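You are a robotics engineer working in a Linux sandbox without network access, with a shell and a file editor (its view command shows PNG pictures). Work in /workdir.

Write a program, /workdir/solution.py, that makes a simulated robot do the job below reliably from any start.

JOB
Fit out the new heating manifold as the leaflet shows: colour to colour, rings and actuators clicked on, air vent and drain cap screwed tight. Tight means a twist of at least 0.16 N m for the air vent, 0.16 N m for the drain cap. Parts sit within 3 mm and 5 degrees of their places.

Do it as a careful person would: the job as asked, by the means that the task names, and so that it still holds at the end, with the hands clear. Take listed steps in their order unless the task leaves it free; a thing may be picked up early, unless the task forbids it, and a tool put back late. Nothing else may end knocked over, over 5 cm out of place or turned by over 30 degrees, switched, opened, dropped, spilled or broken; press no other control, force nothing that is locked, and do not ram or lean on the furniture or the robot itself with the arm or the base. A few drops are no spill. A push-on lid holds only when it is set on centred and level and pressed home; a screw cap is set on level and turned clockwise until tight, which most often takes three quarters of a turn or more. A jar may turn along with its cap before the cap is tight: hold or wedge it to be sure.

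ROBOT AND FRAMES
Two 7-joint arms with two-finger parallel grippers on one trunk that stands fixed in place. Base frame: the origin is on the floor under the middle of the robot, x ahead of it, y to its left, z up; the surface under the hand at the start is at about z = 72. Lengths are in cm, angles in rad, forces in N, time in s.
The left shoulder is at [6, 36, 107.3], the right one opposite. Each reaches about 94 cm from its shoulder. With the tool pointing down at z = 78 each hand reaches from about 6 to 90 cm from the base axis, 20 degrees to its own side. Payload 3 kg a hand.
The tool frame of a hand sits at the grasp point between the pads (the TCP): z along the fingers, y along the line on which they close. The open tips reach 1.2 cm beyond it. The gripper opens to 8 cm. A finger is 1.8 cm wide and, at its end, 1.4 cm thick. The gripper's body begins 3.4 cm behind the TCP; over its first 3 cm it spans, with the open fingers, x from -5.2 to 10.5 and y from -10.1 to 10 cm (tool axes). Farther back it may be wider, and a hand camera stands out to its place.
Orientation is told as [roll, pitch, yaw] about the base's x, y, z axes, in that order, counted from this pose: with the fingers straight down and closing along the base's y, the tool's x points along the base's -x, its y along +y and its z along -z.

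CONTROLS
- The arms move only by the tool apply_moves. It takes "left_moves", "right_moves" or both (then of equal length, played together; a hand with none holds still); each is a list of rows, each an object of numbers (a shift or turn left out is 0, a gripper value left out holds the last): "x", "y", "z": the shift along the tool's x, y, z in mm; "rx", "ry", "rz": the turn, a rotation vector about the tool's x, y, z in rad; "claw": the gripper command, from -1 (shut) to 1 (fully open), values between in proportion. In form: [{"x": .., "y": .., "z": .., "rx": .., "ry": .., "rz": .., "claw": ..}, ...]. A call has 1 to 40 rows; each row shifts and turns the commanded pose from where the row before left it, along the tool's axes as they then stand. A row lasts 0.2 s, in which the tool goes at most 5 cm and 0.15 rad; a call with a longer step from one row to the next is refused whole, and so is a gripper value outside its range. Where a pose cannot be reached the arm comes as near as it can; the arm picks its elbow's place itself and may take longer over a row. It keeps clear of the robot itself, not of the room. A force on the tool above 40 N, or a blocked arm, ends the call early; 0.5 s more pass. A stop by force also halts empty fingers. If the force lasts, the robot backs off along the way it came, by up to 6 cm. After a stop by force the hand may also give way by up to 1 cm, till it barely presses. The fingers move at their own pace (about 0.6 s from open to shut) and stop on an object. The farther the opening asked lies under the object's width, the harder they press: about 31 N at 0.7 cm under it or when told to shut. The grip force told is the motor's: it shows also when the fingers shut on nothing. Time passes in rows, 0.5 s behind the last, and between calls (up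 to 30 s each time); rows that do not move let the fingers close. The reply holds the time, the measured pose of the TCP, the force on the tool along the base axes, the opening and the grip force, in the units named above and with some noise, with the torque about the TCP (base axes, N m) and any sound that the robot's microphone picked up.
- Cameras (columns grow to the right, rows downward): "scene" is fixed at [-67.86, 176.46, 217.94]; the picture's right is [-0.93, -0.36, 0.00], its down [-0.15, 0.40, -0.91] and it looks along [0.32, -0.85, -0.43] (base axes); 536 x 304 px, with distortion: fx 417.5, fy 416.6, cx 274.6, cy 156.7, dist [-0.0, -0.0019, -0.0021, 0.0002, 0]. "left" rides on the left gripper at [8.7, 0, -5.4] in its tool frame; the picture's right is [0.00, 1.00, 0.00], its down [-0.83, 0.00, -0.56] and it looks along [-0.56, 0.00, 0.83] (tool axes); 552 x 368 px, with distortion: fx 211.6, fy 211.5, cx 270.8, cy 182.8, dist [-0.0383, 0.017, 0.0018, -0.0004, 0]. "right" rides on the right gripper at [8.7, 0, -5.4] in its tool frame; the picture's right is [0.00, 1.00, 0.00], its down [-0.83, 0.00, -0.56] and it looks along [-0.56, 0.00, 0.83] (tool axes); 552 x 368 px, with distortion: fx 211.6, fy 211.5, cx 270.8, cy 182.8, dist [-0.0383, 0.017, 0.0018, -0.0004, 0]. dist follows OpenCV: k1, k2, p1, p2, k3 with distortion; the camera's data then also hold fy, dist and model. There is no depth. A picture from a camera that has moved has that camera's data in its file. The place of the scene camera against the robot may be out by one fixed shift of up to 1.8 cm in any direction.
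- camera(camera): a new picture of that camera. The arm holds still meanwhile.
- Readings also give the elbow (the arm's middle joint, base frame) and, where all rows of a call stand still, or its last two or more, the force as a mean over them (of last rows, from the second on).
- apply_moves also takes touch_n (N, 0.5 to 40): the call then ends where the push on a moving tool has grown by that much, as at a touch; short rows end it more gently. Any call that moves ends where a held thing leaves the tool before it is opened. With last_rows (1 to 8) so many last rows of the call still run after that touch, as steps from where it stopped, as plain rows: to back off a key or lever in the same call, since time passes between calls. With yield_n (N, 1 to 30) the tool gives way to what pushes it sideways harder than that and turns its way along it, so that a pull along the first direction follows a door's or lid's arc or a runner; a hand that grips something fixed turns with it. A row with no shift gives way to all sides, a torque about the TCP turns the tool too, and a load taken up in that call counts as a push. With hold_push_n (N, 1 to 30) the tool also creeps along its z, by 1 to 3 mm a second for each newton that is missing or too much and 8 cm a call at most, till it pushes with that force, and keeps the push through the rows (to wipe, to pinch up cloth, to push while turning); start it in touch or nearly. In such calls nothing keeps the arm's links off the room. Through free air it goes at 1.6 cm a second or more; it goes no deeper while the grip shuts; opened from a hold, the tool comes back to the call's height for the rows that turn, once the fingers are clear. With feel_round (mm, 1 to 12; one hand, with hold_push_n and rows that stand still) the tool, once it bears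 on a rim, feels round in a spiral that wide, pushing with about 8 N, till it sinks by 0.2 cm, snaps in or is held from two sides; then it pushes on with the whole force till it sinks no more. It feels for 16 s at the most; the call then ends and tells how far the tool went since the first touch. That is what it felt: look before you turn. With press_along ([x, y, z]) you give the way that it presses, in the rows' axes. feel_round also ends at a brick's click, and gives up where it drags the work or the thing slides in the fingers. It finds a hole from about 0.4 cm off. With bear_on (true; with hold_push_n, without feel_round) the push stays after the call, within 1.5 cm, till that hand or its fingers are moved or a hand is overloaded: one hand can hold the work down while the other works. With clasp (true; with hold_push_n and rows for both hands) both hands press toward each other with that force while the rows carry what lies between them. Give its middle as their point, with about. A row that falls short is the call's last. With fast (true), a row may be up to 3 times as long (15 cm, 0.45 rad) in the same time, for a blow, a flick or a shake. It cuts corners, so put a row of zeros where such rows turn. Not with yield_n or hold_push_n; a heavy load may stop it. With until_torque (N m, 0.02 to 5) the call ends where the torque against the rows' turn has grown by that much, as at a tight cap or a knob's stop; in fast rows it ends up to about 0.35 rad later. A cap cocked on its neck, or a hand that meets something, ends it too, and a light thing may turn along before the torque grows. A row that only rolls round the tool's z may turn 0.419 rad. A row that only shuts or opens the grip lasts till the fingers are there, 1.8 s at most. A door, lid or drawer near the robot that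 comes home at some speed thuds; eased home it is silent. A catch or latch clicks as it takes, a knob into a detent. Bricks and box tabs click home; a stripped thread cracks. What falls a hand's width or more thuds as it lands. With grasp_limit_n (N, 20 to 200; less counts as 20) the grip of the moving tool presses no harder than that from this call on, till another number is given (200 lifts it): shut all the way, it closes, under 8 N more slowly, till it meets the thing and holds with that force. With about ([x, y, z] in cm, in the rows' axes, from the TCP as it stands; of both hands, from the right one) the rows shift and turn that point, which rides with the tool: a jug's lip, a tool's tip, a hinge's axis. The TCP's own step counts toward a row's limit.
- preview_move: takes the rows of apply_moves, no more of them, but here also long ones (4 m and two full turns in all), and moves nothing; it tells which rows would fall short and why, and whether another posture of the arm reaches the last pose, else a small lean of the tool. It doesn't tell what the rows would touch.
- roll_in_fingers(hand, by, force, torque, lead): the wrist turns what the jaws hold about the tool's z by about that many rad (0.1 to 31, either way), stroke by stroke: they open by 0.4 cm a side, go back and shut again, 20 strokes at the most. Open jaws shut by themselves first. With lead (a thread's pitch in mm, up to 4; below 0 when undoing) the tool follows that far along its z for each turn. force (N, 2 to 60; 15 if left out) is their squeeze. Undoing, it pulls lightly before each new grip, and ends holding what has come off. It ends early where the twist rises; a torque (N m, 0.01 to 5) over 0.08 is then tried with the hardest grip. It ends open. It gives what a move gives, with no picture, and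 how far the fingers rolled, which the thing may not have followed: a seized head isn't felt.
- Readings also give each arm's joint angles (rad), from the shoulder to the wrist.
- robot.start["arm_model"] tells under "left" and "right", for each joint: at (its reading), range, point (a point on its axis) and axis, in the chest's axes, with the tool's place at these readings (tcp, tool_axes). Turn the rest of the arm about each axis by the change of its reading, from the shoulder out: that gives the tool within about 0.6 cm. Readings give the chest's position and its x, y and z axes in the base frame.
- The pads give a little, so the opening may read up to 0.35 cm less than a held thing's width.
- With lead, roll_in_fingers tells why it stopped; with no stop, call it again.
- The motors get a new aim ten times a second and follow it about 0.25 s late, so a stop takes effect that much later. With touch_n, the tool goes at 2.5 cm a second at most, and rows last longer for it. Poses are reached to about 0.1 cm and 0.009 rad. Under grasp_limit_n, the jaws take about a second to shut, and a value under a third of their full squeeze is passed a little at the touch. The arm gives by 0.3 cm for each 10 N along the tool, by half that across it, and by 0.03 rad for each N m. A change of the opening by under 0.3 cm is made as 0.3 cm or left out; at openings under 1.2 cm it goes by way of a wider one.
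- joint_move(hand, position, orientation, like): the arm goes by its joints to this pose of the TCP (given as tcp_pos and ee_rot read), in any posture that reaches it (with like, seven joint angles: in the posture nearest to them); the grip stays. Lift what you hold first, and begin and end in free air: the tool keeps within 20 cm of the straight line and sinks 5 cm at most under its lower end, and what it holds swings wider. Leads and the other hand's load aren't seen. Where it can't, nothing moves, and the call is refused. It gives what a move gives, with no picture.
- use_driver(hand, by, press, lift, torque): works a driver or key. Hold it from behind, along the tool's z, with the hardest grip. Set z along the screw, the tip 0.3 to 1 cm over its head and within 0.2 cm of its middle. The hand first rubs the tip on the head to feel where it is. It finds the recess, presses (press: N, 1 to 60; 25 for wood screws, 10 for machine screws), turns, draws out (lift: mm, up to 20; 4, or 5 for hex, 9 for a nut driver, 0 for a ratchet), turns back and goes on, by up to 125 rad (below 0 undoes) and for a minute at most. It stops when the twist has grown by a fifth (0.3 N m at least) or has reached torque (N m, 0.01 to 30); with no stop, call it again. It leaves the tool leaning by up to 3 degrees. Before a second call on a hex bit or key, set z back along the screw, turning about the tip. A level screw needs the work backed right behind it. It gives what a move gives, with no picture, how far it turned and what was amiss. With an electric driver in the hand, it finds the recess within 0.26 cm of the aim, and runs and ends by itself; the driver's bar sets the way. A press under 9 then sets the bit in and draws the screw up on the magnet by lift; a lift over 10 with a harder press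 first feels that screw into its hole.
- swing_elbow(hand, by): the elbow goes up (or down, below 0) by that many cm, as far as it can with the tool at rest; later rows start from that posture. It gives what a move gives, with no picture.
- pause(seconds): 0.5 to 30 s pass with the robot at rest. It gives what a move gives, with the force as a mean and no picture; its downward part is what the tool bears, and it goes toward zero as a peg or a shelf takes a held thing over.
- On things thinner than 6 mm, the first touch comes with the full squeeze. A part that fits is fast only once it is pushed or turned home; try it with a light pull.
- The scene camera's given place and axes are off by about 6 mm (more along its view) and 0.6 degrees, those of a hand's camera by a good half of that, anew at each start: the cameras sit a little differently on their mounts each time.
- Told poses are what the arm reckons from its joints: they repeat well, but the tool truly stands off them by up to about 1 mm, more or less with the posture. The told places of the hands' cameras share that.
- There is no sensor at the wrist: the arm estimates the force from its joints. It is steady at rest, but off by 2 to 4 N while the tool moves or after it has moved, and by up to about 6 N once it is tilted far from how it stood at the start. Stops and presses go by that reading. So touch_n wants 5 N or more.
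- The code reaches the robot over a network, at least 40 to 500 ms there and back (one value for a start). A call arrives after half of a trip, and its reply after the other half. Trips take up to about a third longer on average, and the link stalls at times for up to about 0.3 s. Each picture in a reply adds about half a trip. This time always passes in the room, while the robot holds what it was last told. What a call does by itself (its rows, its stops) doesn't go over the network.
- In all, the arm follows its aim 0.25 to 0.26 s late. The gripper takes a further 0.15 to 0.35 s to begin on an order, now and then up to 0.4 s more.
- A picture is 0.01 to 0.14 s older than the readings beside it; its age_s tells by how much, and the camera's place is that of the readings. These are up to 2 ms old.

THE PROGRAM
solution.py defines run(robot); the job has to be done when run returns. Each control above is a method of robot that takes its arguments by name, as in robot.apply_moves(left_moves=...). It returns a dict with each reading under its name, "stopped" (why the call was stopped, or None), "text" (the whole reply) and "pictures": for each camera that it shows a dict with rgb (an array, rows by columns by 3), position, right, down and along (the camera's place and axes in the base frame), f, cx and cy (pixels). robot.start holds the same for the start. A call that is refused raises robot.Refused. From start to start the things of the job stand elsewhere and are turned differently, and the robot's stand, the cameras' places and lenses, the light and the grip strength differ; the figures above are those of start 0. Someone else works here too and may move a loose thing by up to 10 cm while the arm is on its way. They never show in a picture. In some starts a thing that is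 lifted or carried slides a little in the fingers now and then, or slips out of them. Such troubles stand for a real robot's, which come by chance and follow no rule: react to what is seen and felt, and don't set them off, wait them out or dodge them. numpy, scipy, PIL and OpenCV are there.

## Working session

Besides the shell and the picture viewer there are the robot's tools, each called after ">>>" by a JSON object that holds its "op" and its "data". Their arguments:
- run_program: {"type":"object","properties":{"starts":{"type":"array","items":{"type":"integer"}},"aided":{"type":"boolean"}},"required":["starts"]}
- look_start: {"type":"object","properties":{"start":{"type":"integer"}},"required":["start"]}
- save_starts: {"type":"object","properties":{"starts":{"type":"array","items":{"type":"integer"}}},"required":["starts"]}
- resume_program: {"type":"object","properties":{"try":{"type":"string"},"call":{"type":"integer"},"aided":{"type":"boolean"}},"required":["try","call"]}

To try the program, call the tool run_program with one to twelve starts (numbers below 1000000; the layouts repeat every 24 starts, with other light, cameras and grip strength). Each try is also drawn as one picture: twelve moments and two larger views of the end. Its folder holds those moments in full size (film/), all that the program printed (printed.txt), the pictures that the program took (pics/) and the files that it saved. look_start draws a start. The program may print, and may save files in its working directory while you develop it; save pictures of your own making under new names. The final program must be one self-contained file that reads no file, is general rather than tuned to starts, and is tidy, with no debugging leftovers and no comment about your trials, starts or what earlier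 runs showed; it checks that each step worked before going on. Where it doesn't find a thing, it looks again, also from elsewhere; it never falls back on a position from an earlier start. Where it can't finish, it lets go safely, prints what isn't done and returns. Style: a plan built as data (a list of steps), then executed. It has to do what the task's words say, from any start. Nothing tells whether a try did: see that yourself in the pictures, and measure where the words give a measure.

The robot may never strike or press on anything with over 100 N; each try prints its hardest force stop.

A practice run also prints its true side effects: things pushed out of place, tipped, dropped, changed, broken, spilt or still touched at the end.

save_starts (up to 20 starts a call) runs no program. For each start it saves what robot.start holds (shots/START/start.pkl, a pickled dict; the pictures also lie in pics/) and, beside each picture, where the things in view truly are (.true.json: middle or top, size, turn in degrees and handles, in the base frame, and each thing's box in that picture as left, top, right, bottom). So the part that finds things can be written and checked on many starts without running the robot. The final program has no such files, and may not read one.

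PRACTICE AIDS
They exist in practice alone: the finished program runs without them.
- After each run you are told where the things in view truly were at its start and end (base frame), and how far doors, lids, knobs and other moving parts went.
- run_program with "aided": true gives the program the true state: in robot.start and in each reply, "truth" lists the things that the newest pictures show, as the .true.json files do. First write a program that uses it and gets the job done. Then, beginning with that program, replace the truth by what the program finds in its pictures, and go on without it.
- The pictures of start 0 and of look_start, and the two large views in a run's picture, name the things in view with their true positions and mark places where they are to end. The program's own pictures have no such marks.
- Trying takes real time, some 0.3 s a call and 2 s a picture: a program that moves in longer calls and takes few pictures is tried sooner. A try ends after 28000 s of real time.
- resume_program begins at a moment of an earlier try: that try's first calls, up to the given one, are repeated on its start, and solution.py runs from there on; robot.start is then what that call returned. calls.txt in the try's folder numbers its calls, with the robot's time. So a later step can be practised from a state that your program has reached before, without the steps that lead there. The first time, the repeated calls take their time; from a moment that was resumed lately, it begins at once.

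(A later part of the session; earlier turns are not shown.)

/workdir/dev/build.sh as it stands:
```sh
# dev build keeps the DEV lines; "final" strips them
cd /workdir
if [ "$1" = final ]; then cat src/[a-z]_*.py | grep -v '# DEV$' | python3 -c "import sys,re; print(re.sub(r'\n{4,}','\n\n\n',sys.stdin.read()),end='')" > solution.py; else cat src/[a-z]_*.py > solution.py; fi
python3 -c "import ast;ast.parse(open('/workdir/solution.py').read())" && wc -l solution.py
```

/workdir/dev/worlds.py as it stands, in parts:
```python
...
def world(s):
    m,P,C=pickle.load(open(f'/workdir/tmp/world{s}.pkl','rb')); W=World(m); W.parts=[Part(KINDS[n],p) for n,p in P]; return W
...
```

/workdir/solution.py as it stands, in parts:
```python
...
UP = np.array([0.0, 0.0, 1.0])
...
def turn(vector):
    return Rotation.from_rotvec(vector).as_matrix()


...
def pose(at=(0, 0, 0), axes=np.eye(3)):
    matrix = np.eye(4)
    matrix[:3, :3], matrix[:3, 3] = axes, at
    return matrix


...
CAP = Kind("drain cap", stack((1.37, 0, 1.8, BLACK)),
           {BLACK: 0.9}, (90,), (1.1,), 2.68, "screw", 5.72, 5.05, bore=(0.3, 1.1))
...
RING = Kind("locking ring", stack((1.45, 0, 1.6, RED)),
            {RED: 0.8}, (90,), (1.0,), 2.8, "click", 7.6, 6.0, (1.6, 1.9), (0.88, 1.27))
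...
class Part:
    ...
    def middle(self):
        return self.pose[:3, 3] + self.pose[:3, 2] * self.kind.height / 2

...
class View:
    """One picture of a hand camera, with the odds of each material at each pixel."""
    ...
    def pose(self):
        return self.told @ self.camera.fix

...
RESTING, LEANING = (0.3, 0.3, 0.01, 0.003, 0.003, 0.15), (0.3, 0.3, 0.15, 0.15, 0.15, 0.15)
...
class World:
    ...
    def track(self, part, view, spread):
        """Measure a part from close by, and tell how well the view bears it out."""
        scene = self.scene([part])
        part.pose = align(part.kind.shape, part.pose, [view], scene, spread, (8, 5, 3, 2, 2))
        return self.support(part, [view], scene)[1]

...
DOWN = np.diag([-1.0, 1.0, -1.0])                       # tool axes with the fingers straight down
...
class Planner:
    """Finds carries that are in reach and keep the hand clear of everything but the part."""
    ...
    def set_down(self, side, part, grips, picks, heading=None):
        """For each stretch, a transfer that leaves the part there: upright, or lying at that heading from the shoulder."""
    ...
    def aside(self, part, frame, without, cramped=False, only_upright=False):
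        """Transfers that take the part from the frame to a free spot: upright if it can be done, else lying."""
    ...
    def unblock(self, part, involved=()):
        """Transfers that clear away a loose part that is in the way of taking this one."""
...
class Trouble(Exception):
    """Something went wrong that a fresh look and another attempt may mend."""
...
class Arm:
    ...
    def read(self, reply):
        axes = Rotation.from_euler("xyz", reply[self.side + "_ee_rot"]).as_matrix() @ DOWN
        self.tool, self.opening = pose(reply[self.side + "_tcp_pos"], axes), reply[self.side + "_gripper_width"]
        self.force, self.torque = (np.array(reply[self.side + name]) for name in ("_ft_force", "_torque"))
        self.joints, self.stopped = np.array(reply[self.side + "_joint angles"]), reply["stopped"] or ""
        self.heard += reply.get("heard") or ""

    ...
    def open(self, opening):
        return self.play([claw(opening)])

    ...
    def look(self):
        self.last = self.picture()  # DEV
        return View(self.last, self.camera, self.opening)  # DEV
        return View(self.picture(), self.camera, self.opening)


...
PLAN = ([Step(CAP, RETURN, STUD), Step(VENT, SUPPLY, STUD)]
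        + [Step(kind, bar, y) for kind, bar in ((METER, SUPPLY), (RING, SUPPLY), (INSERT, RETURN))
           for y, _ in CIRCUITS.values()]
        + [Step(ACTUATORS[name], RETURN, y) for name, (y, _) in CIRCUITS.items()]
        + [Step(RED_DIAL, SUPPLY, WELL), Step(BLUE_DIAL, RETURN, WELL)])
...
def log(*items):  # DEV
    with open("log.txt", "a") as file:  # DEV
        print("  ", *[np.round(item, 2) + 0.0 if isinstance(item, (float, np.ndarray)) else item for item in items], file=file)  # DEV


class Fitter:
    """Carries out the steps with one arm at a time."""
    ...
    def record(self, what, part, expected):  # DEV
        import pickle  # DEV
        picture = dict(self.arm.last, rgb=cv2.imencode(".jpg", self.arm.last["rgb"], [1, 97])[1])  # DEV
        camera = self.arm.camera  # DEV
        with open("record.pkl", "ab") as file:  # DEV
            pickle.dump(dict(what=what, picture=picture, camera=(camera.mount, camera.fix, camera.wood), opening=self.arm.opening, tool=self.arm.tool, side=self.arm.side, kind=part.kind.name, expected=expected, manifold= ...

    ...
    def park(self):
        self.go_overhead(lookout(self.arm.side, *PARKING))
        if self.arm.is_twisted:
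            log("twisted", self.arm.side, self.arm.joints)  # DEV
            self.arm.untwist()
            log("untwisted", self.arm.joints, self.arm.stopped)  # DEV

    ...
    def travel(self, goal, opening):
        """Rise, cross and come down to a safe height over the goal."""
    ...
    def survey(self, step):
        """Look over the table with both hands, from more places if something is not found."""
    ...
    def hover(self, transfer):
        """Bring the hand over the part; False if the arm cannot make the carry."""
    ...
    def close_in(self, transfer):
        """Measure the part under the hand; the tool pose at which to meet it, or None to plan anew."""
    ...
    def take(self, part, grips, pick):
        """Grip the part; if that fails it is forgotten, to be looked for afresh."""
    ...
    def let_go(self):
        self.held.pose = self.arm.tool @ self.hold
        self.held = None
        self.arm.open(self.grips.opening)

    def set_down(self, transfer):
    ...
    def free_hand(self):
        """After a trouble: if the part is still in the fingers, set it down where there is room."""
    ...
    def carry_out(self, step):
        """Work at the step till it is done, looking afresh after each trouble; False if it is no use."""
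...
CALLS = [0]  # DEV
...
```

```bash
cd /workdir; cat > dev/tail_flip.py <<'EOF'


def run(robot):
    class Counter:
        def __getattr__(self, name, robot=robot):
            CALLS[0] += name in ("apply_moves", "camera", "preview_move", "joint_move")
            return getattr(robot, name)
    f = Fitter(Counter())
    f.survey(PLAN[0])
    real = View.is_reversed
    for kind in (RING, CAP):
        View.is_reversed = lambda self, part: real(self, part) and False
        part = min((p for p in f.world.parts if p.kind is kind), key=lambda p: p.middle[0] + abs(p.middle[1]))
        part.pose = part.reversed
        for _ in range(9):
            if part.tilt < 0.2:
                break
            try:
                pl = Planner(f.world, f.refused)
                ts = pl.aside(part, part.pose, (part,)) or pl.unblock(part)
                if not ts:
                    log("no way")
                    break
                t = min(ts, key=cheapest)
                log(">> flip", t.part.kind.name, t.side, t.part.middle, t.part.tilt, t.target[:3, 3], t.cost)
                if not f.hover(t):
                    continue
                pick = f.close_in(t)
                if pick is None:
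                    continue
                f.take(t.part, t.grips, pick)
                f.set_down(t)
            except Trouble as e:
                log("!!", str(e))
                f.free_hand()
        for lean, yaw in ((0, 0), (0.3, 0), (-0.4, 0), (0, 1.2), (0.5, -1.0)):
            try:
                goal = pose(part.middle, turn(UP * yaw) @ turn((0, lean, 0)) @ DOWN)
                f.travel(goal, 4)
                v = f.arm.look()
                f.record("flipped", part, part.pose)
                f.world.track(part, v, RESTING)
                real(v, part)
            except Trouble as e:
                log("!!", str(e))
        if part in f.world.parts:
            f.world.parts.remove(part)
    View.is_reversed = real
    f.survey(PLAN[0])
    held, seen = Fitter.press_held, set()
    def lazy(self, step):
        key = step.kind.name.split()[-1]
        if key in seen:
            return held(self, step)
        seen.add(key)
        self.let_go()
        raise Trouble("test: left unpressed")
    Fitter.press_held = lazy
    left = list(PLAN)
    while left and f.carry_out(left[0]):
        left.pop(0)
    print("left", len(left))
    f.park()
EOF
bash dev/build.sh; cat dev/tail_flip.py >> solution.py; python3 -c "import ast;ast.parse(open('/workdir/solution.py').read())"
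```

```text
1680 solution.py
```

>>> {"op": "run_program", "data": {"starts": [7,32]}}

```text
start 7: the program ran to its end; ended at 1663 s after 898 calls; force stops 1, the hardest at 45 N; side effects: none; picture: runs/022_start7/film.png
truly, at the start (base frame, cm): valve insert middle [91.3, 24.4, 73.5], turned -46.0 degrees; flow meter middle [61.5, -14.0, 75.7], turned 93.0 degrees; valve insert middle [90.2, 19.7, 73.5], turned -172.0 degrees; flow meter middle [72.5, -30.3, 75.7], turned 78.0 degrees; valve insert middle [82.4, 16.3, 74.4], turned 7.0 degrees; flow meter middle [67.7, -28.7, 75.7], turned -36.0 degrees; valve insert middle [82.3, 21.0, 74.4], turned 167.0 degrees; flow meter middle [85.0, -28.0, 75.7], turned -90.0 degrees; blue thermometer middle [63.2, 34.6, 74.3], turned -110.0 degrees; red thermometer middle [77.6, 40.9, 73.4], turned 132.0 degrees; red actuator middle [78.2, -41.6, 75.5], turned -90.0 degrees; locking ring middle [74.1, 16.5, 73.7], turned -75.0 degrees; yellow actuator middle [62.6, -34.6, 74.8], turned -128.0 degrees; locking ring middle [71.4, 24.8, 73.7], turned -90.0 degrees; green actuator middle [85.0, -41.6, 75.5], turned -90.0 degrees; locking ring middle [68.7, 18.6, 73.7], turned -130.0 degrees
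truly, at the end (base frame, cm): valve insert middle [91.3, 24.4, 73.5], turned -46.0 degrees; flow meter middle [84.0, 0.9, 80.2], turned 138.0 degrees; valve insert middle [90.2, 19.7, 73.5], turned -172.0 degrees; flow meter middle [83.6, -4.0, 80.2], turned 89.0 degrees; valve insert middle [82.5, 16.2, 74.4], turned 7.0 degrees; flow meter middle [83.3, -9.0, 80.2], turned -33.0 degrees; valve insert middle [82.4, 20.9, 74.4], turned 167.0 degrees; flow meter middle [81.5, 7.7, 74.1], turned -13.0 degrees; blue thermometer middle [63.3, 34.5, 74.3], turned -110.0 degrees; red thermometer middle [77.6, 40.9, 73.4], turned 132.0 degrees; red actuator middle [78.2, -41.7, 75.5], turned -90.0 degrees; yellow actuator middle [62.5, -34.5, 74.8], turned 142.0 degrees; locking ring middle [71.5, 24.7, 73.7], turned -90.0 degrees; green actuator middle [85.0, -41.7, 75.5], turned -90.0 degrees; locking ring middle [63.4, 2.5, 73.7], turned 147.0 degrees; blue actuator middle [68.7, -41.9, 74.8], turned -24.0 degrees
truly, parts that move: soap bar drawer slides from 0 (shut) to 270 (open) mm: 0 at the start, 0 to 0 on the way, 0 at the end
flow meter: test: left unpressed
flow meter: the arm did not get where it was sent stopped in row 1 (left hand): the force on the tool passed its limit at 45 N (the readings are from after the stop); the commanded pose is now the measured one
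flow meter: the manifold has moved
flow meter: no flow meter can be taken
flow meter: no flow meter can be taken
flow meter: no flow meter can be taken
flow meter: no flow meter can be taken
flow meter: no flow meter can be taken
left 15

start 32: the program ran to its end; ended at 2822 s after 1442 calls; force stops 10, the hardest at 51 N; side effects: none; picture: runs/022_start32/film.png
truly, at the start (base frame, cm): valve insert middle [64.6, 18.0, 74.4], turned -90.0 degrees; flow meter middle [60.9, -5.0, 75.7], turned 14.0 degrees; valve insert middle [82.7, 16.7, 74.4], turned -109.0 degrees; flow meter middle [71.4, -28.0, 75.7], turned -90.0 degrees; valve insert middle [77.7, 26.7, 74.4], turned -27.0 degrees; flow meter middle [78.2, -28.0, 75.7], turned -90.0 degrees; valve insert middle [91.4, 27.2, 73.5], turned -123.0 degrees; flow meter middle [85.0, -28.0, 75.7], turned -90.0 degrees; blue thermometer middle [65.9, 13.0, 74.3], turned -128.0 degrees; red thermometer middle [79.8, 40.1, 73.4], turned 28.0 degrees; red actuator middle [78.2, -41.6, 75.5], turned -90.0 degrees; locking ring middle [64.6, 24.8, 73.7], turned -90.0 degrees; yellow actuator middle [65.3, -36.3, 74.8], turned 41.0 degrees; locking ring middle [74.6, 20.3, 73.7], turned 34.0 degrees; green actuator middle [85.0, -41.6, 75.5], turned -90.0 degrees; locking ring middle [82.6, 23.7, 73.7], turned 73.0 degrees
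truly, at the end (base frame, cm): valve insert middle [64.6, 18.0, 74.4], turned -90.0 degrees; flow meter middle [66.7, -5.3, 75.7], turned 1.0 degrees; valve insert middle [82.7, 16.7, 74.4], turned -109.0 degrees; flow meter middle [79.6, 4.3, 77.6], turned -125.0 degrees; valve insert middle [77.8, 26.7, 74.4], turned -27.0 degrees; flow meter middle [83.9, 0.9, 80.2], turned -79.0 degrees; valve insert middle [91.4, 27.2, 73.5], turned -123.0 degrees; flow meter middle [89.7, 5.4, 73.5], turned 8.0 degrees; blue thermometer middle [65.9, 13.0, 74.3], turned -128.0 degrees; red thermometer middle [79.8, 40.1, 73.4], turned 28.0 degrees; red actuator middle [78.2, -41.6, 75.5], turned -90.0 degrees; locking ring middle [65.5, 29.4, 73.7], turned 99.0 degrees; yellow actuator middle [65.1, -36.1, 74.8], turned 123.0 degrees; locking ring middle [74.7, 20.3, 73.7], turned 34.0 degrees; green actuator middle [85.0, -41.6, 75.5], turned -90.0 degrees; locking ring middle [82.7, 23.7, 73.7], turned 73.0 degrees
the arm did not get where it was sent stopped in row 26 (left hand): the force on the tool passed its limit at 47 N (the readings are from after the stop); the commanded pose is now the measured one
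flow meter: the arm did not get where it was sent stopped in row 31 (left hand): the force on the tool passed its limit at 44 N (the readings are from after the stop); the commanded pose is now the measured one
flow meter: the arm did not get where it was sent stopped in row 30 (left hand): the force on the tool passed its limit at 46 N (the readings are from after the stop); the commanded pose is now the measured one
flow meter: the arm did not get where it was sent stopped in row 34 (left hand): the force on the tool passed its limit at 49 N (the readings are from after the stop); the commanded pose is now the measured one
flow meter: the arm did not get where it was sent stopped in row 19 (right hand): the force on the tool passed its limit at 51 N (the readings are from after the stop); the commanded pose is now the measured one
flow meter: the arm did not get where it was sent stopped in row 35 (right hand): the force on the tool passed its limit at 45 N (the readings are from after the stop); the commanded pose is now the measured one
flow meter: the arm did not get where it was sent stopped in row 26 (left hand): the force on the tool passed its limit at 44 N (the readings are from after the stop); the commanded pose is now the measured one
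flow meter: the arm did not get where it was sent stopped in row 35 (right hand): the force on the tool passed its limit at 46 N (the readings are from after the stop); the commanded pose is now the measured one
flow meter: the arm did not get where it was sent stopped in row 34 (right hand): the force on the tool passed its limit at 51 N (the readings are from after the stop); the commanded pose is now the measured one
flow meter: the arm did not get where it was sent stopped in row 1 (left hand): the force on the tool passed its limit at 42 N (the readings are from after the stop); the commanded pose is now the measured one
flow meter: the manifold has moved
flow meter: the flow meter does not sit in the fingers as it should
flow meter: it is not to be seen on its seat
flow meter: the part slipped out of the fingers
flow meter: no flow meter can be taken
flow meter: no flow meter can be taken
flow meter: no flow meter can be taken
flow meter: no flow meter can be taken
flow meter: no flow meter can be taken
left 17
```

```bash
cd /workdir; grep -v '^     new' runs/022_start7/log.txt | cut -c1-220 | grep -v stroke | head -150
```

```text
   on seat? drain cap [-0.65  0.15] 0.32
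   survey [78.86 -5.5  72.9 ] missing []
   >> flip locking ring left [68.76 18.6  73.7 ] 3.14 [68.62 12.29 74.35] 6.64
   pick 0.75 0.86 shift [-0.05  0.05  0.  ] tilt [0. 0. 0.] q [ 0.77  0.65 -0.47  1.98 -1.72  0.4  -0.64]
   bore -1.0 1.0463407 0.045298476
   grip 2.84 of 2.8 off [0.04 0.03 0.05] F [ 1.9 -0.9 -1.1]
   hold 0.36 shift [0.   0.01 0.07] tilt [0. 0.] q [-0.18  0.88  0.46  1.76 -2.15  0.16  1.76]
   down [0.   0.06 0.07]  F [-0.2 -0.2  3.2]
   >> flip locking ring left [69.37 12.07 74.35] 1.57 [78.16 24.88 74.35] 0.74
   pick 0.82 0.91 shift [-0.05 -0.17  0.  ] tilt [0. 0. 0.] q [-0.41  1.1   0.98  1.6  -1.03  1.03 -2.61]
   bore 0.62 0.96794933 0.33619356
   grip 2.87 of 2.8 off [-0.05  0.04 -0.01] F [ 0.4 -1.3  0.5]
   hold 0.55 shift [-0.05 -0.01 -0.01] tilt [0. 0.] q [-0.22  1.02  0.48  1.4  -0.56  0.86  0.28]
   down [-0.02 -0.02 -0.01]  F [ 0.5 -0.3  0.8]
   >> flip locking ring left [77.35 24.98 74.35] 1.57 [63.36  2.51 72.9 ] 8.66
   pick 0.89 0.9 shift [-0.06  0.05  0.  ] tilt [0. 0. 0.] q [-0.41  0.9   0.51  1.7  -1.8   0.19 -1.74]
   grip 2.87 of 2.8 off [-0.03 -0.04  0.02] F [ 0.6 -0.2 -0.2]
   hold 0.82 shift [ 0.01 -0.03 -0.05] tilt [-0.01  0.  ] q [-0.65  1.44  1.21  2.07 -2.65  1.01  1.63]
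   down [0.01 0.03 0.05]  F [-0.6 -0.9  2.5]
   bore 0.81 0.3500794 1.0496042
   bore 0.9 0.3804512 0.96653533
   bore 0.65 0.3265412 1.1193097
   bore 0.81 0.384777 0.9550928
   bore 0.95 0.3442899 1.0663279
   >> flip drain cap right [ 71.47 -34.81  73.8 ] 3.14 [ 72.35 -36.    74.7 ] 0.52
   pick 0.82 0.95 shift [-0.06 -0.02  0.  ] tilt [0. 0. 0.] q [-0.25  0.7   0.26  1.8  -0.05  0.64 -1.38]
   bore -0.76 1.0238074 0.051195398
   grip 2.71 of 2.68 off [-0.03  0.01  0.07] F [-0.4 -1.5  0.7]
   hold 0.78 shift [-0.02  0.03 -0.08] tilt [0. 0.] q [-0.28  0.83  0.28  1.71 -0.12  0.64 -1.56]
   down [-0.01 -0.02 -0.02]  F [-1.9 -0.5  4. ]
   >> flip drain cap right [ 72.34 -36.02  73.8 ] 3.14 [ 72.35 -36.    74.7 ] 0.52
   pick 0.87 0.88 shift [ 0.   -0.01  0.  ] tilt [0. 0. 0.] q [-0.32  0.75  0.32  1.73 -0.13  0.72 -1.67]
   bore -0.77 1.0165242 0.053261995
   grip 2.67 of 2.68 off [-0.06  0.03  0.01] F [-0.4 -0.6 -0.4]
   hold 0.81 shift [-0.02  0.01 -0.04] tilt [-0.01  0.  ] q [-0.29  0.83  0.28  1.71 -0.13  0.64 -1.56]
   down [ 0.03 -0.03  0.03]  F [ 0.2 -0.1  0.7]
   >> flip drain cap right [ 72.38 -36.03  73.8 ] 3.14 [ 72.35 -36.    74.7 ] 0.5
   pick 0.85 0.89 shift [-0.04  0.    0.  ] tilt [0. 0. 0.] q [-0.3   0.74  0.3   1.75 -0.11  0.69 -1.52]
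   bore -0.77 1.0269301 0.070649415
   grip 2.67 of 2.68 off [ 0.07 -0.04  0.01] F [-1.3 -0.6  1. ]
   hold 0.81 shift [-0.05  0.05  0.  ] tilt [0. 0.] q [-0.29  0.83  0.29  1.72 -0.14  0.63 -1.55]
   down [ 0.    0.   -0.02]  F [-1.1  0.1  2.3]
   >> flip drain cap right [ 72.35 -36.    73.8 ] 3.14 [ 72.35 -36.    74.7 ] 0.5
   pick 0.83 0.94 shift [ 0.   -0.01  0.  ] tilt [0. 0. 0.] q [-0.31  0.74  0.31  1.74 -0.12  0.7  -1.54]
   bore -0.77 1.0303091 0.06513958
   grip 2.67 of 2.68 off [ 0.01 -0.01 -0.02] F [-1.2 -1.   1.3]
   hold 0.81 shift [-0.05  0.04  0.01] tilt [0. 0.] q [-0.29  0.83  0.29  1.71 -0.14  0.64 -1.54]
   down [ 0.02 -0.01 -0.01]  F [-0.1  0.9  2.3]
   >> flip drain cap right [ 72.37 -36.    73.8 ] 3.14 [ 72.35 -36.    74.7 ] 0.51
   pick 0.84 0.91 shift [ 0.02 -0.03  0.  ] tilt [0. 0. 0.] q [-0.32  0.74  0.33  1.74 -0.14  0.7  -1.58]
   bore -0.77 1.0038877 0.046344943
   grip 2.67 of 2.68 off [0.04 0.03 0.01] F [-2.3 -0.8  0.4]
   hold 0.76 shift [-0.05  0.02 -0.01] tilt [0. 0.] q [-0.3   0.83  0.3   1.72 -0.15  0.64 -1.54]
   down [ 0.   -0.02  0.  ]  F [-1.2 -3.2  2.5]
   >> flip drain cap right [ 72.35 -36.01  73.8 ] 3.14 [ 72.35 -36.    74.7 ] 0.52
   pick 0.85 0.9 shift [ 0.01 -0.07  0.  ] tilt [0. 0. 0.] q [-0.34  0.75  0.35  1.72 -0.16  0.73 -1.66]
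   bore -0.77 1.0218186 0.045955803
   grip 2.67 of 2.68 off [-0.06  0.02 -0.03] F [-1.1 -1.7  0.2]
   hold 0.79 shift [-0.04  0.04  0.01] tilt [0. 0.] q [-0.3   0.83  0.3   1.71 -0.16  0.63 -1.54]
   down [-0.03  0.02 -0.02]  F [-1.2  0.   0.2]
   >> flip drain cap right [ 72.31 -35.98  73.8 ] 3.14 [ 72.35 -36.    74.7 ] 0.51
   pick 0.84 0.89 shift [ 0.   -0.03  0.  ] tilt [0. 0. 0.] q [-0.32  0.75  0.33  1.73 -0.15  0.71 -1.55]
   bore -0.77 0.97844934 0.0346528
   grip 2.67 of 2.68 off [-0.04  0.    0.02] F [-2.4 -0.1  0.6]
   hold 0.79 shift [-0.06  0.02 -0.03] tilt [-0.01  0.  ] q [-0.29  0.83  0.29  1.72 -0.14  0.63 -1.55]
   down [ 0.08  0.06 -0.03]  F [-1.3  0.3  3. ]
   >> flip drain cap right [ 72.43 -35.93  73.8 ] 3.14 [ 72.35 -36.    74.7 ] 0.51
   pick 0.87 0.9 shift [ 0.03 -0.04  0.  ] tilt [0. 0. 0.] q [-0.32  0.75  0.33  1.73 -0.14  0.71 -1.63]
   bore -0.77 0.98898065 0.051104143
   grip 2.71 of 2.68 off [-0.03  0.   -0.03] F [-2.4 -3.1  1.5]
   hold 0.8 shift [-0.02  0.04  0.02] tilt [0. 0.] q [-0.3   0.83  0.3   1.71 -0.14  0.64 -1.55]
   down [-0.01  0.03  0.01]  F [-0.4 -1.5  1.4]
   >> flip drain cap right [ 72.34 -35.96  73.8 ] 3.14 [ 72.35 -36.    74.7 ] 0.51
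   pick 0.87 0.93 shift [-0.01 -0.03  0.  ] tilt [0. 0. 0.] q [-0.32  0.75  0.33  1.73 -0.14  0.71 -1.6 ]
   bore -0.77 0.96351385 0.07480812
   grip 2.71 of 2.68 off [ 0.    0.04 -0.04] F [0.1 0.4 0.6]
   hold 0.8 shift [-0.03  0.    0.01] tilt [0. 0.] q [-0.3   0.83  0.3   1.71 -0.15  0.64 -1.54]
   down [ 0.03 -0.06 -0.01]  F [-1.7 -1.2  2.1]
   bore -0.82 1.0062861 0.08064112
   bore -0.91 0.999756 0.049977496
   bore -0.66 1.0045125 0.08005855
   bore -0.82 1.0077841 0.05413919
   bore -0.95 0.9903022 0.035456385
   on seat? drain cap [-0.67  0.15] 0.27
   survey [78.86 -5.5  72.9 ] missing []
   >> drain cap right [ 72.45 -36.13  73.8 ] fit [ 74.85 -19.    77.95] 0.67 lean 0.26 0.26 calls 241
   pick 0.83 0.89 shift [-0.06  0.03  0.  ] tilt [0. 0. 0.] q [-0.17  0.72  0.18  1.74 -0.2   0.7  -1.42]
   bore 0.82 0.96058 0.04947466
   grip 2.71 of 2.68 off [ 0.   -0.04  0.01] F [-0.9 -0.5  0. ]
   hold 0.94 shift [-0.04  0.01 -0.06] tilt [0.   0.01] q [-0.01  0.85  0.32  1.51 -0.32  0.84 -1.67]
   outline 0.73
   manifold [-0.05 -0.09 -0.01]
   touch 5.5 [-0.04  0.03] F [-1.2 -0.9  0. ] 
   outline 0.73
   seated 0.79 proud -0.05
   >> air vent right [ 78.26 -32.72  74.38] set down [66.62 -7.37 74.37] 22.14 lean 22.5 22.5 calls 325
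   pick 0.92 0.75 shift [-0.05 -0.01  0.  ] tilt [0. 0. 0.] q [-0.03  0.82  0.12  1.6  -0.73  0.59 -1.69]
   grip 2.94 of 3.0 off [-0.03  0.03 -0.04] F [-1.9 -1.7 -0.7]
   hold 0.88 shift [-0.08  0.    0.01] tilt [ 0.01 -0.02] q [ 0.37  0.91  0.09  1.42 -0.07  1.2   0.03]
   down [ 0.03  0.01 -0.01]  F [-1.3 -2.  -1. ]
   >> air vent right [64.35 -8.45 74.37] set down [66.32 -5.46 72.89] 9.92 lean 37.5 52.5 calls 338
   pick 0.78 0.6 shift [ 0.18 -0.11  0.  ] tilt [0.   0.01 0.  ] q [ 0.48  0.66 -0.06  2.16 -0.12 -0.34  0.13]
   grip 2.81 of 3.0 off [-0.02  0.08  0.  ] F [-1.5 -2.1  1.2]
   hold 0.84 shift [-0.03  0.03  0.23] tilt [-0.01  0.  ] q [ 1.32  1.06 -0.81  1.83 -0.67  0.38 -1.05]
   down [ 0.03 -0.06  0.23] , as far along as the tool got F [-1.4 -0.9  0.5]
   >> air vent right [66.36 -5.52 75.44] fit [ 82.79 -19.01  77.94] 1.02 lean 7.5 7.5 calls 351
   pick 0.89 0.71 shift [ 0.01 -0.02  0.  ] tilt [0. 0. 0.] q [ 0.57  0.71 -0.12  1.77  0.3   0.58 -0.96]
   grip 3.1 of 3.0 off [-0.02 -0.08 -0.05] F [-0.9 -0.3 -0.1]
   hold 0.49 shift [-0.07 -0.04  0.17] tilt [0.   0.01] q [ 0.23  1.07 -0.06  1.    0.22  1.06 -1.48]
   outline 0.59
   manifold [-0.09  0.04  0.  ]
   touch 5.66 [ 0.01 -0.05] F [-6.4 -1.5  2.7] 
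   outline 0.68
   seated 0.47 proud 0.05
   >> flow meter left [ 61.56 -13.99  75.75] fit [82.8   1.96 77.3 ] 1.66 lean 22.5 22.5 calls 445
   pick 0.7 0.74 shift [-0.06 -0.06  0.  ] tilt [0. 0. 0.] q [ 0.09  1.04  0.72  1.57 -0.68  0.49 -0.33]
   grip 1.22 of 1.2 off [ 0.02 -0.07 -0.05] F [-1.2 -1.   0.1]
   hold 0.35 shift [ 0.07 -0.06  0.01] tilt [-0.03  0.01] q [ 0.04  1.17  0.59  1.06 -0.52  0.68 -0.22]
   outline 0.7
   manifold [ 0.06 -0.14  0.01]
   touch 4.41 [ 0.07 -0.02] F [ 1.5 -2.6  1.1] 
   !! flow meter test: left unpressed [82.76  2.01 82.26] calls 465
   on seat? flow meter [0.23 0.81] -0.04
   survey [78.84 -5.66 72.91] missing []
   >> flow meter left [82.84  1.91 80.12] push [82.85  1.83 77.31] 0.66 lean 22.5 22.5 calls 496
   short [83.11  1.57 81.42] [83.58  2.88 82.18] [ 0.11  1.22  0.48  1.   -0.41  0.65 -0.28]
   !! flow meter the arm did not get where it was sent stopped in row 1 (left hand): the force on the tool passed its limit at 45 N (the readings are from after the stop); the commanded pose is now the measured one [83.5
   on seat? flow meter [-0.24  0.19] 0.49
   survey [78.84 -5.66 72.91] missing ['flow meter']
   on seat? flow meter [-0.35  0.1 ] 0.41
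   survey [78.84 -5.66 72.91] missing ['flow meter']
   >> flow meter right [ 85.06 -28.02  75.76] fit [82.85  1.83 77.31] 2.16 lean 22.5 22.5 calls 561
   pick 0.32 0.64 shift [-0.19 -0.12  0.  ] tilt [0. 0. 0.] q [-0.09  1.    0.22  1.32  0.14  0.53 -0.84]
   grip 1.19 of 1.2 off [ 0.03 -0.03 -0.02] F [-0.1 -2.3 -0.2]
   hold 0.25 shift [-0.09 -0.06  0.05] tilt [0.02 0.02] q [ 0.45  1.13  0.01  0.97  0.02  0.64 -0.09]
   outline 0.12
   !! flow meter the manifold has moved [82.68  1.68 85.1 ] calls 576
   hold 0.57 shift [-0.02 -0.02  0.  ] tilt [0. 0.] q [ 0.37  0.96  0.31  1.5   0.02  0.38 -0.68]
   down [-0.05  0.01  0.04]  F [-1.8 -1.4  0.4]
   on seat? flow meter [-0.24  0.19] 0.51
   survey [78.84 -5.66 72.91] missing ['flow meter']
   on seat? flow meter [-0.41  0.07] 0.08
   survey [78.84 -5.66 72.91] missing ['flow meter']
   >> flow meter left [67.2  10.03 75.76] fit [82.85  1.83 77.31] 1.4 lean 22.5 22.5 calls 642
   pick 0.58 0.7 shift [0.   0.03 0.  ] tilt [0. 0. 0.] q [-0.05  0.71  0.42  1.99 -0.16  0.18 -0.53]
   grip 1.22 of 1.2 off [-0.04  0.01  0.01] F [-0.1 -0.2  0.3]
   hold 0.28 shift [ 0.09 -0.07 -0.08] tilt [-0.02  0.02] q [ 0.22  1.09  0.3   1.08 -0.15  0.62 -0.38]
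   outline 0.63
   manifold [ 0.61 -0.53  0.01]
   hold 0.28 shift [-0.14  0.08  0.01] tilt [ 0.04 -0.03] q [ 0.23  1.12  0.3   1.01 -0.15  0.69 -0.38]
```

```bash
cd /workdir; grep -v '^     new' runs/022_start32/log.txt | cut -c1-220 | grep -v stroke | head -170
```

```text
   on seat? drain cap [-0.72  0.16] 0.21
   survey [78.88 -5.46 72.9 ] missing []
   >> flip locking ring left [64.61 24.94 73.7 ] 3.14 [68.17 26.42 74.35] 7.04
   pick 0.86 0.91 shift [ 0.05 -0.02  0.  ] tilt [0. 0. 0.] q [ 1.52  1.15 -1.18  2.26  2.65  0.63 -1.64]
   bore -0.61 0.98567736 0.015053641
   grip 2.86 of 2.8 off [ 0.08 -0.04  0.03] F [ 0.2  1.2 -0.3]
   hold 0.93 shift [0.06 0.03 0.16] tilt [0. 0.] q [ 0.68  1.45 -1.11  0.98  0.97  1.87 -0.38]
   down [0.07 0.05 0.04]  F [-0.8 -0.1  4.2]
   >> flip locking ring left [67.45 26.59 74.35] 1.57 [65.38 29.54 72.9 ] 5.76
   twisted left [ 0.96  1.08 -1.56  1.84  1.1   1.44 -0.84]
   untwisted [-0.19  0.25 -0.01  1.92  0.01  0.96 -0.21] 
   pick 0.86 0.91 shift [-0.06  0.11  0.  ] tilt [0. 0. 0.] q [-0.94  0.96  1.    2.13 -2.71  0.56 -1.17]
   grip 2.9 of 2.8 off [-0.01  0.03 -0.01] F [-0.4  1.4  0.3]
   !! the part slipped out of the fingers
   bore 0.72 1.0131209 0.055221885
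   bore 0.85 0.99349594 0.049369633
   bore 0.48 1.0134244 0.10138892
   bore 0.71 1.0047408 0.0276182
   bore 0.92 0.9505297 0.0578584
   >> flip drain cap right [ 72.79 -35.85  73.8 ] 3.14 [ 72.39 -34.46  74.7 ] 1.16
   twisted left [-1.35  1.25  1.66  1.82 -1.24  1.57  0.49]
   untwisted [-0.2   0.26  0.    1.92  0.01  0.96 -0.2 ] 
   pick 0.86 0.93 shift [-0.08 -0.01  0.  ] tilt [0. 0. 0.] q [-0.02  0.77  0.09  1.61 -0.4   0.9  -0.94]
   bore -0.92 1.0672251 0.0714763
   grip 2.72 of 2.68 off [0.   0.03 0.03] F [-0.3  0.4  0.6]
   !! the part slipped out of the fingers
   >> flip drain cap right [ 72.51 -35.08  75.93] 3.14 [ 65.53 -16.73  74.27] 6.51
   pick -0.23 0.21 shift [0.24 0.56 0.  ] tilt [0. 0. 0.] q [ 0.32  0.7  -0.32  2.13 -0.12 -0.3   0.43]
   reconsidered drain cap [ 72.75 -34.51  75.93] [ 0.  0. -1.] to [ 73.36 -34.54  73.8 ] [0. 0. 1.] 5.34 -0.35
   bore 0.83 1.0017502 0.05754467
   bore 0.92 1.0124996 0.058819458
   bore 0.68 1.008334 0.081060454
   bore 0.83 0.9730083 0.031547047
   bore 0.96 0.99172956 0.020703506
   on seat? drain cap [-0.72  0.16] 0.17
   survey [78.88 -5.46 72.9 ] missing []
   >> drain cap right [ 73.29 -34.56  73.8 ] fit [ 74.89 -18.96  77.95] 0.61 lean 0.26 0.26 calls 119
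   pick 0.8 0.89 shift [-0.08  0.    0.  ] tilt [0. 0. 0.] q [-0.26  0.77  0.32  1.69 -0.33  0.74 -1.  ]
   bore 0.83 1.022595 0.036752947
   grip 2.68 of 2.68 off [-0.03 -0.03 -0.01] F [-1.8  1.1 -0.7]
   hold 0.93 shift [-0.05  0.03 -0.02] tilt [0. 0.] q [-0.14  0.9   0.48  1.49 -0.49  0.87 -1.59]
   outline 0.75
   manifold [-0.09  0.01  0.  ]
   touch 5.52 [-0.02 -0.04] F [-2.  -0.8 -0.7] 
   outline 0.68
   seated 0.8 proud -0.07
   >> air vent right [ 82.15 -36.23  74.38] set down [ 65.75 -20.71  74.38] 9.85 lean 7.5 37.5 calls 204
   pick 0.93 0.64 shift [-0.06 -0.07  0.  ] tilt [ 0.01 -0.03  0.  ] q [ 0.18  1.01 -0.23  1.22  0.1   0.9   1.26]
   grip 5.2 of 5.1 off [-0.01 -0.06  0.02] F [-2.1  0.6  0.2]
   hold 0.94 shift [-0.03 -0.11  0.19] tilt [0.   0.01] q [ 0.42  0.7  -0.02  1.89 -0.86  0.9  -0.74]
   down [0.03 0.03 0.18] , as far along as the tool got F [-1.   0.5  1.2]
   >> air vent right [ 63.31 -21.31  74.38] set down [ 74.24 -34.37  72.9 ] 5.6 lean 52.5 37.5 calls 219
   refused 1 [ 0.43  0.75 -0.03  1.87 -0.91  0.85 -0.7 ]
   >> air vent right [ 63.31 -21.31  74.38] set down [ 67.28 -21.35  72.9 ] 5.69 lean 45.0 45.0 calls 220
   pick 0.72 0.65 shift [ 0.23 -0.2   0.  ] tilt [0. 0. 0.] q [-0.72  0.71  0.87  2.18 -2.57  0.37  2.07]
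   grip 2.98 of 3.0 off [ 0.02  0.05 -0.07] F [-0.5 -0.3 -0.7]
   hold 0.88 shift [-0.12  0.03  0.17] tilt [0.02 0.01] q [-0.2   0.74  0.55  2.   -1.87  0.83 -0.81]
   down [0.01 0.02 0.13]  F [-0.4  1.6  2.2]
   >> air vent right [ 67.28 -21.33  75.45] fit [ 82.79 -18.89  77.95] 0.86 lean 7.5 7.5 calls 236
   pick 0.9 0.73 shift [0.2  0.18 0.  ] tilt [0. 0. 0.] q [-0.57  0.85  0.81  1.92 -0.84  0.66 -0.24]
   grip 3.0 of 3.0 off [ 0.02 -0.03  0.02] F [ 0.2  0.8 -0.1]
   hold 0.5 shift [-0.02 -0.08  0.06] tilt [-0.02  0.01] q [-0.24  1.26  0.87  0.96 -0.76  1.18 -1.13]
   outline 0.62
   manifold [-0.03 -0.09  0.  ]
   touch 5.67 [-0.03  0.01] F [-1.2  0.8 -0.4] 
   outline 0.73
   seated 0.62 proud 0.1
   >> flow meter left [60.98 -4.96 75.75] fit [82.94  2.01 77.3 ] 1.55 lean 22.5 22.5 calls 320
   pick 0.49 0.58 shift [-0.04  0.25  0.  ] tilt [0. 0. 0.] q [ 0.19  0.76  0.44  1.88 -0.01  0.29 -0.85]
   grip 1.2 of 1.2 off [ 0.01 -0.04  0.  ] F [0.6 0.5 1.8]
   !! flow meter the part slipped out of the fingers [67.68 -2.47 83.6 ] calls 330
   on seat? flow meter [-0.37  0.12] 0.27
   survey [78.91 -5.47 72.9 ] missing []
   >> flow meter right [ 85.13 -27.96  75.75] fit [82.94  2.01 77.3 ] 2.26 lean 22.5 22.5 calls 362
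   pick 0.29 0.65 shift [-0.18 -0.05  0.  ] tilt [0. 0. 0.] q [-0.45  1.19  0.75  1.28 -0.62  0.64 -0.52]
   grip 1.2 of 1.2 off [ 0.   -0.03 -0.05] F [-0.7  0.3 -0.8]
   hold 0.32 shift [ 0.19  0.17 -0.02] tilt [-0.03 -0.01] q [ 0.17  1.23  0.56  0.91 -0.66  0.74  0.17]
   outline 0.81
   manifold [-0.06  0.06  0.01]
   touch 4.4 [ 0.04 -0.01] F [-1.   2.2  0.4] 
   !! flow meter test: left unpressed [82.59  1.82 82.28] calls 380
   on seat? flow meter [0.2 0.7] -0.12
   survey [78.85 -5.42 72.92] missing []
   >> flow meter left [82.88  2.05 80.04] push [82.87  2.07 77.32] 0.66 lean 22.5 22.5 calls 410
   short [83.14  1.81 81.33] [83.61  2.07 84.6 ] [ 0.25  1.12  0.24  1.03 -0.07  0.62 -0.43]
   !! flow meter the arm did not get where it was sent stopped in row 26 (left hand): the force on the tool passed its limit at 47 N (the readings are from after the stop); the commanded pose is now the measured one [83.
   on seat? flow meter [0.2  0.72] -0.12
   survey [78.85 -5.42 72.92] missing []
   >> flow meter left [82.89  2.07 80.05] push [82.87  2.07 77.32] 0.7 lean 22.5 22.5 calls 443
   short [83.23  1.97 81.34] [83.52  1.62 84.45] [ 0.44  1.1  -0.03  1.05 -0.08  0.58  0.23]
   !! flow meter the arm did not get where it was sent stopped in row 31 (left hand): the force on the tool passed its limit at 44 N (the readings are from after the stop); the commanded pose is now the measured one [83.
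   on seat? flow meter [0.24 0.72] -0.13
   survey [78.85 -5.42 72.92] missing []
   >> flow meter left [82.87  2.05 80.03] push [82.87  2.07 77.32] 0.82 lean 22.5 22.5 calls 477
   short [83.25  2.07 81.32] [83.64  1.8  84.41] [ 0.28  1.15  0.28  0.98 -0.6   0.71 -2.41]
   !! flow meter the arm did not get where it was sent stopped in row 30 (left hand): the force on the tool passed its limit at 46 N (the readings are from after the stop); the commanded pose is now the measured one [83.
   on seat? flow meter [0.24 0.74] -0.14
   survey [78.85 -5.42 72.92] missing []
   >> flow meter left [82.88  2.06 80.03] push [82.87  2.07 77.32] 0.96 lean 22.5 22.5 calls 511
   short [83.2   1.88 81.32] [83.71  1.85 84.37] [ 0.16  1.16  0.42  1.03 -0.48  0.62 -3.08]
   !! flow meter the arm did not get where it was sent stopped in row 34 (left hand): the force on the tool passed its limit at 49 N (the readings are from after the stop); the commanded pose is now the measured one [83.
   on seat? flow meter [0.21 0.72] -0.08
   survey [78.85 -5.42 72.92] missing []
   >> flow meter right [82.87  2.08 80.09] push [82.87  2.07 77.32] 0.99 lean 30.0 30.0 calls 545
   short [83.    2.2  81.19] [8.239e+01 6.000e-02 8.186e+01] [ 0.05  1.24  0.6   1.08 -0.58  0.52 -0.12]
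   !! flow meter the arm did not get where it was sent stopped in row 19 (right hand): the force on the tool passed its limit at 51 N (the readings are from after the stop); the commanded pose is now the measured one [8.
   on seat? flow meter [0.2  0.71] -0.12
   survey [78.85 -5.42 72.92] missing []
   >> flow meter right [82.89  2.07 80.05] push [82.87  2.07 77.32] 1.04 lean 30.0 30.0 calls 578
   short [83.05  2.12 81.34] [83.44  2.34 84.39] [ 0.32  1.16  0.22  1.02 -0.58  0.47  0.55]
   !! flow meter the arm did not get where it was sent stopped in row 35 (right hand): the force on the tool passed its limit at 45 N (the readings are from after the stop); the commanded pose is now the measured one [83
   on seat? flow meter [0.24 0.72] -0.15
   survey [78.85 -5.42 72.92] missing []
   >> flow meter left [82.88  2.07 80.01] push [82.87  2.07 77.32] 1.12 lean 30.0 30.0 calls 612
   short [83.05  2.12 81.34] [83.54  1.7  84.54] [ 0.7   1.15 -0.4   1.06 -0.05  0.57  0.89]
   !! flow meter the arm did not get where it was sent stopped in row 26 (left hand): the force on the tool passed its limit at 44 N (the readings are from after the stop); the commanded pose is now the measured one [83.
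   on seat? flow meter [0.23 0.72] -0.14
   survey [78.85 -5.42 72.92] missing []
   >> flow meter right [82.87  2.07 80.03] push [82.87  2.07 77.32] 1.14 lean 30.0 30.0 calls 645
   short [83.05  2.07 81.34] [83.56  2.25 84.56] [ 0.22  1.24  0.51  0.91 -1.05  0.71 -2.15]
   !! flow meter the arm did not get where it was sent stopped in row 35 (right hand): the force on the tool passed its limit at 46 N (the readings are from after the stop); the commanded pose is now the measured one [83
   on seat? flow meter [0.2  0.69] -0.08
   survey [78.85 -5.42 72.92] missing []
   >> flow meter right [82.9   2.09 80.09] push [82.87  2.07 77.32] 1.28 lean 30.0 30.0 calls 678
   short [83.03  2.16 81.34] [83.39  2.07 84.63] [ 0.07  1.25  0.65  1.02 -0.89  0.52 -2.84]
   !! flow meter the arm did not get where it was sent stopped in row 34 (right hand): the force on the tool passed its limit at 51 N (the readings are from after the stop); the commanded pose is now the measured one [83
   on seat? flow meter [0.2  0.71] -0.1
   survey [78.85 -5.42 72.92] missing []
   >> flow meter left [82.88  2.07 80.07] push [82.87  2.07 77.32] 1.3 lean 30.0 30.0 calls 712
   short [82.92  1.9  81.18] [83.23  2.8  81.8 ] [ 0.14  1.23  0.39  0.93  0.12  0.74 -1.16]
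   !! flow meter the arm did not get where it was sent stopped in row 1 (left hand): the force on the tool passed its limit at 42 N (the readings are from after the stop); the commanded pose is now the measured one [83.2
   on seat? flow meter [-0.24  0.17] 0.47
   survey [78.85 -5.42 72.92] missing ['flow meter']
   twisted right [-1.32  0.79  1.37  1.86 -0.84  1.23  0.32]
   untwisted [-0.2   0.26  0.    1.92 -0.01  0.97 -0.19] 
   on seat? flow meter [-0.38  0.07] -0.04
   survey [78.85 -5.42 72.92] missing ['flow meter']
   >> flow meter right [ 78.29 -27.97  75.77] fit [82.87  2.07 77.32] 2.25 lean 22.5 22.5 calls 778
   pick 0.6 0.7 shift [-0.14 -0.03  0.  ] tilt [0. 0. 0.] q [-0.23  0.83  0.35  1.7   0.02  0.34 -0.79]
   grip 1.2 of 1.2 off [-0.01 -0.06  0.  ] F [-0.5  1.2  0.1]
   hold 0.22 shift [-0.17 -0.05  0.05] tilt [0.04 0.01] q [ 0.4   1.14  0.09  0.95 -0.07  0.65 -0.05]
   outline 0.06
   !! flow meter the manifold has moved [82.73  1.98 85.22] calls 790
   hold 0.42 shift [-0.01  0.02 -0.01] tilt [0. 0.] q [-0.35  0.78  0.37  1.88 -0.01  0.16 -0.67]
   down [0.04 0.01 0.03]  F [-1.6  0.5  0.1]
   on seat? flow meter [-0.25  0.17] 0.5
   survey [78.85 -5.42 72.92] missing ['flow meter']
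   on seat? flow meter [-0.35  0.07] 0.12
   survey [78.85 -5.42 72.92] missing ['flow meter']
   >> flow meter right [ 71.49 -27.98  75.77] fit [82.87  2.07 77.32] 2.3 lean 22.5 22.5 calls 855
   pick 0.65 0.72 shift [-0.13 -0.02  0.  ] tilt [0. 0. 0.] q [-0.32  0.7   0.42  2.   -0.01  0.2  -0.74]
   grip 1.2 of 1.2 off [-0.04 -0.02  0.04] F [-0.7  0.9 -1.6]
   hold -0.13 shift [-0.02  0.07  0.16] tilt [ 0.   -0.01] q [ 0.4   1.14  0.1   0.96 -0.09  0.65 -0.04]
   !! flow meter the flow meter does not sit in the fingers as it should [82.67  1.93 85.15] calls 869
   hold 0.07 shift [-0.01  0.08 -0.18] tilt [-0.02 -0.01] q [-0.2   0.66  0.4   2.12 -0.06  0.09 -0.62]
   down [-0.02  0.    0.5 ] , as far along as the tool got F [-1.1  1.  -0.7]
   on seat? flow meter [-0.24  0.18] 0.55
   survey [78.85 -5.42 72.92] missing ['flow meter']
   on seat? flow meter [-0.36  0.07] -0.15
   survey [78.85 -5.42 72.92] missing ['flow meter']
   >> flow meter left [ 66.94 -21.73  75.77] fit [82.87  2.07 77.32] 1.74 lean 22.5 22.5 calls 934
   pick 0.56 0.58 shift [-0.15  0.31  0.  ] tilt [0. 0. 0.] q [ 0.72  1.13  0.05  1.09  0.02  0.54 -0.17]
   grip 1.22 of 1.2 off [ 0.   -0.03  0.  ] F [0.7 0.7 2.5]
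   hold 0.28 shift [ 0.01  0.02 -0.03] tilt [0.02 0.  ] q [ 0.34  1.06  0.1   1.09  0.12  0.63 -0.5 ]
   outline 0.65
   manifold [ 0.49 -0.63  0.  ]
   hold 0.29 shift [-0.24  0.26  0.1 ] tilt [ 0.05 -0.06] q [ 0.35  1.1   0.09  1.03  0.11  0.65 -0.48]
   outline 0.68
   manifold [ 0.04 -0.07 -0.01]
   touch 6.43 [ 0.09 -0.01] F [-3.7  3.6  3.3] 
```

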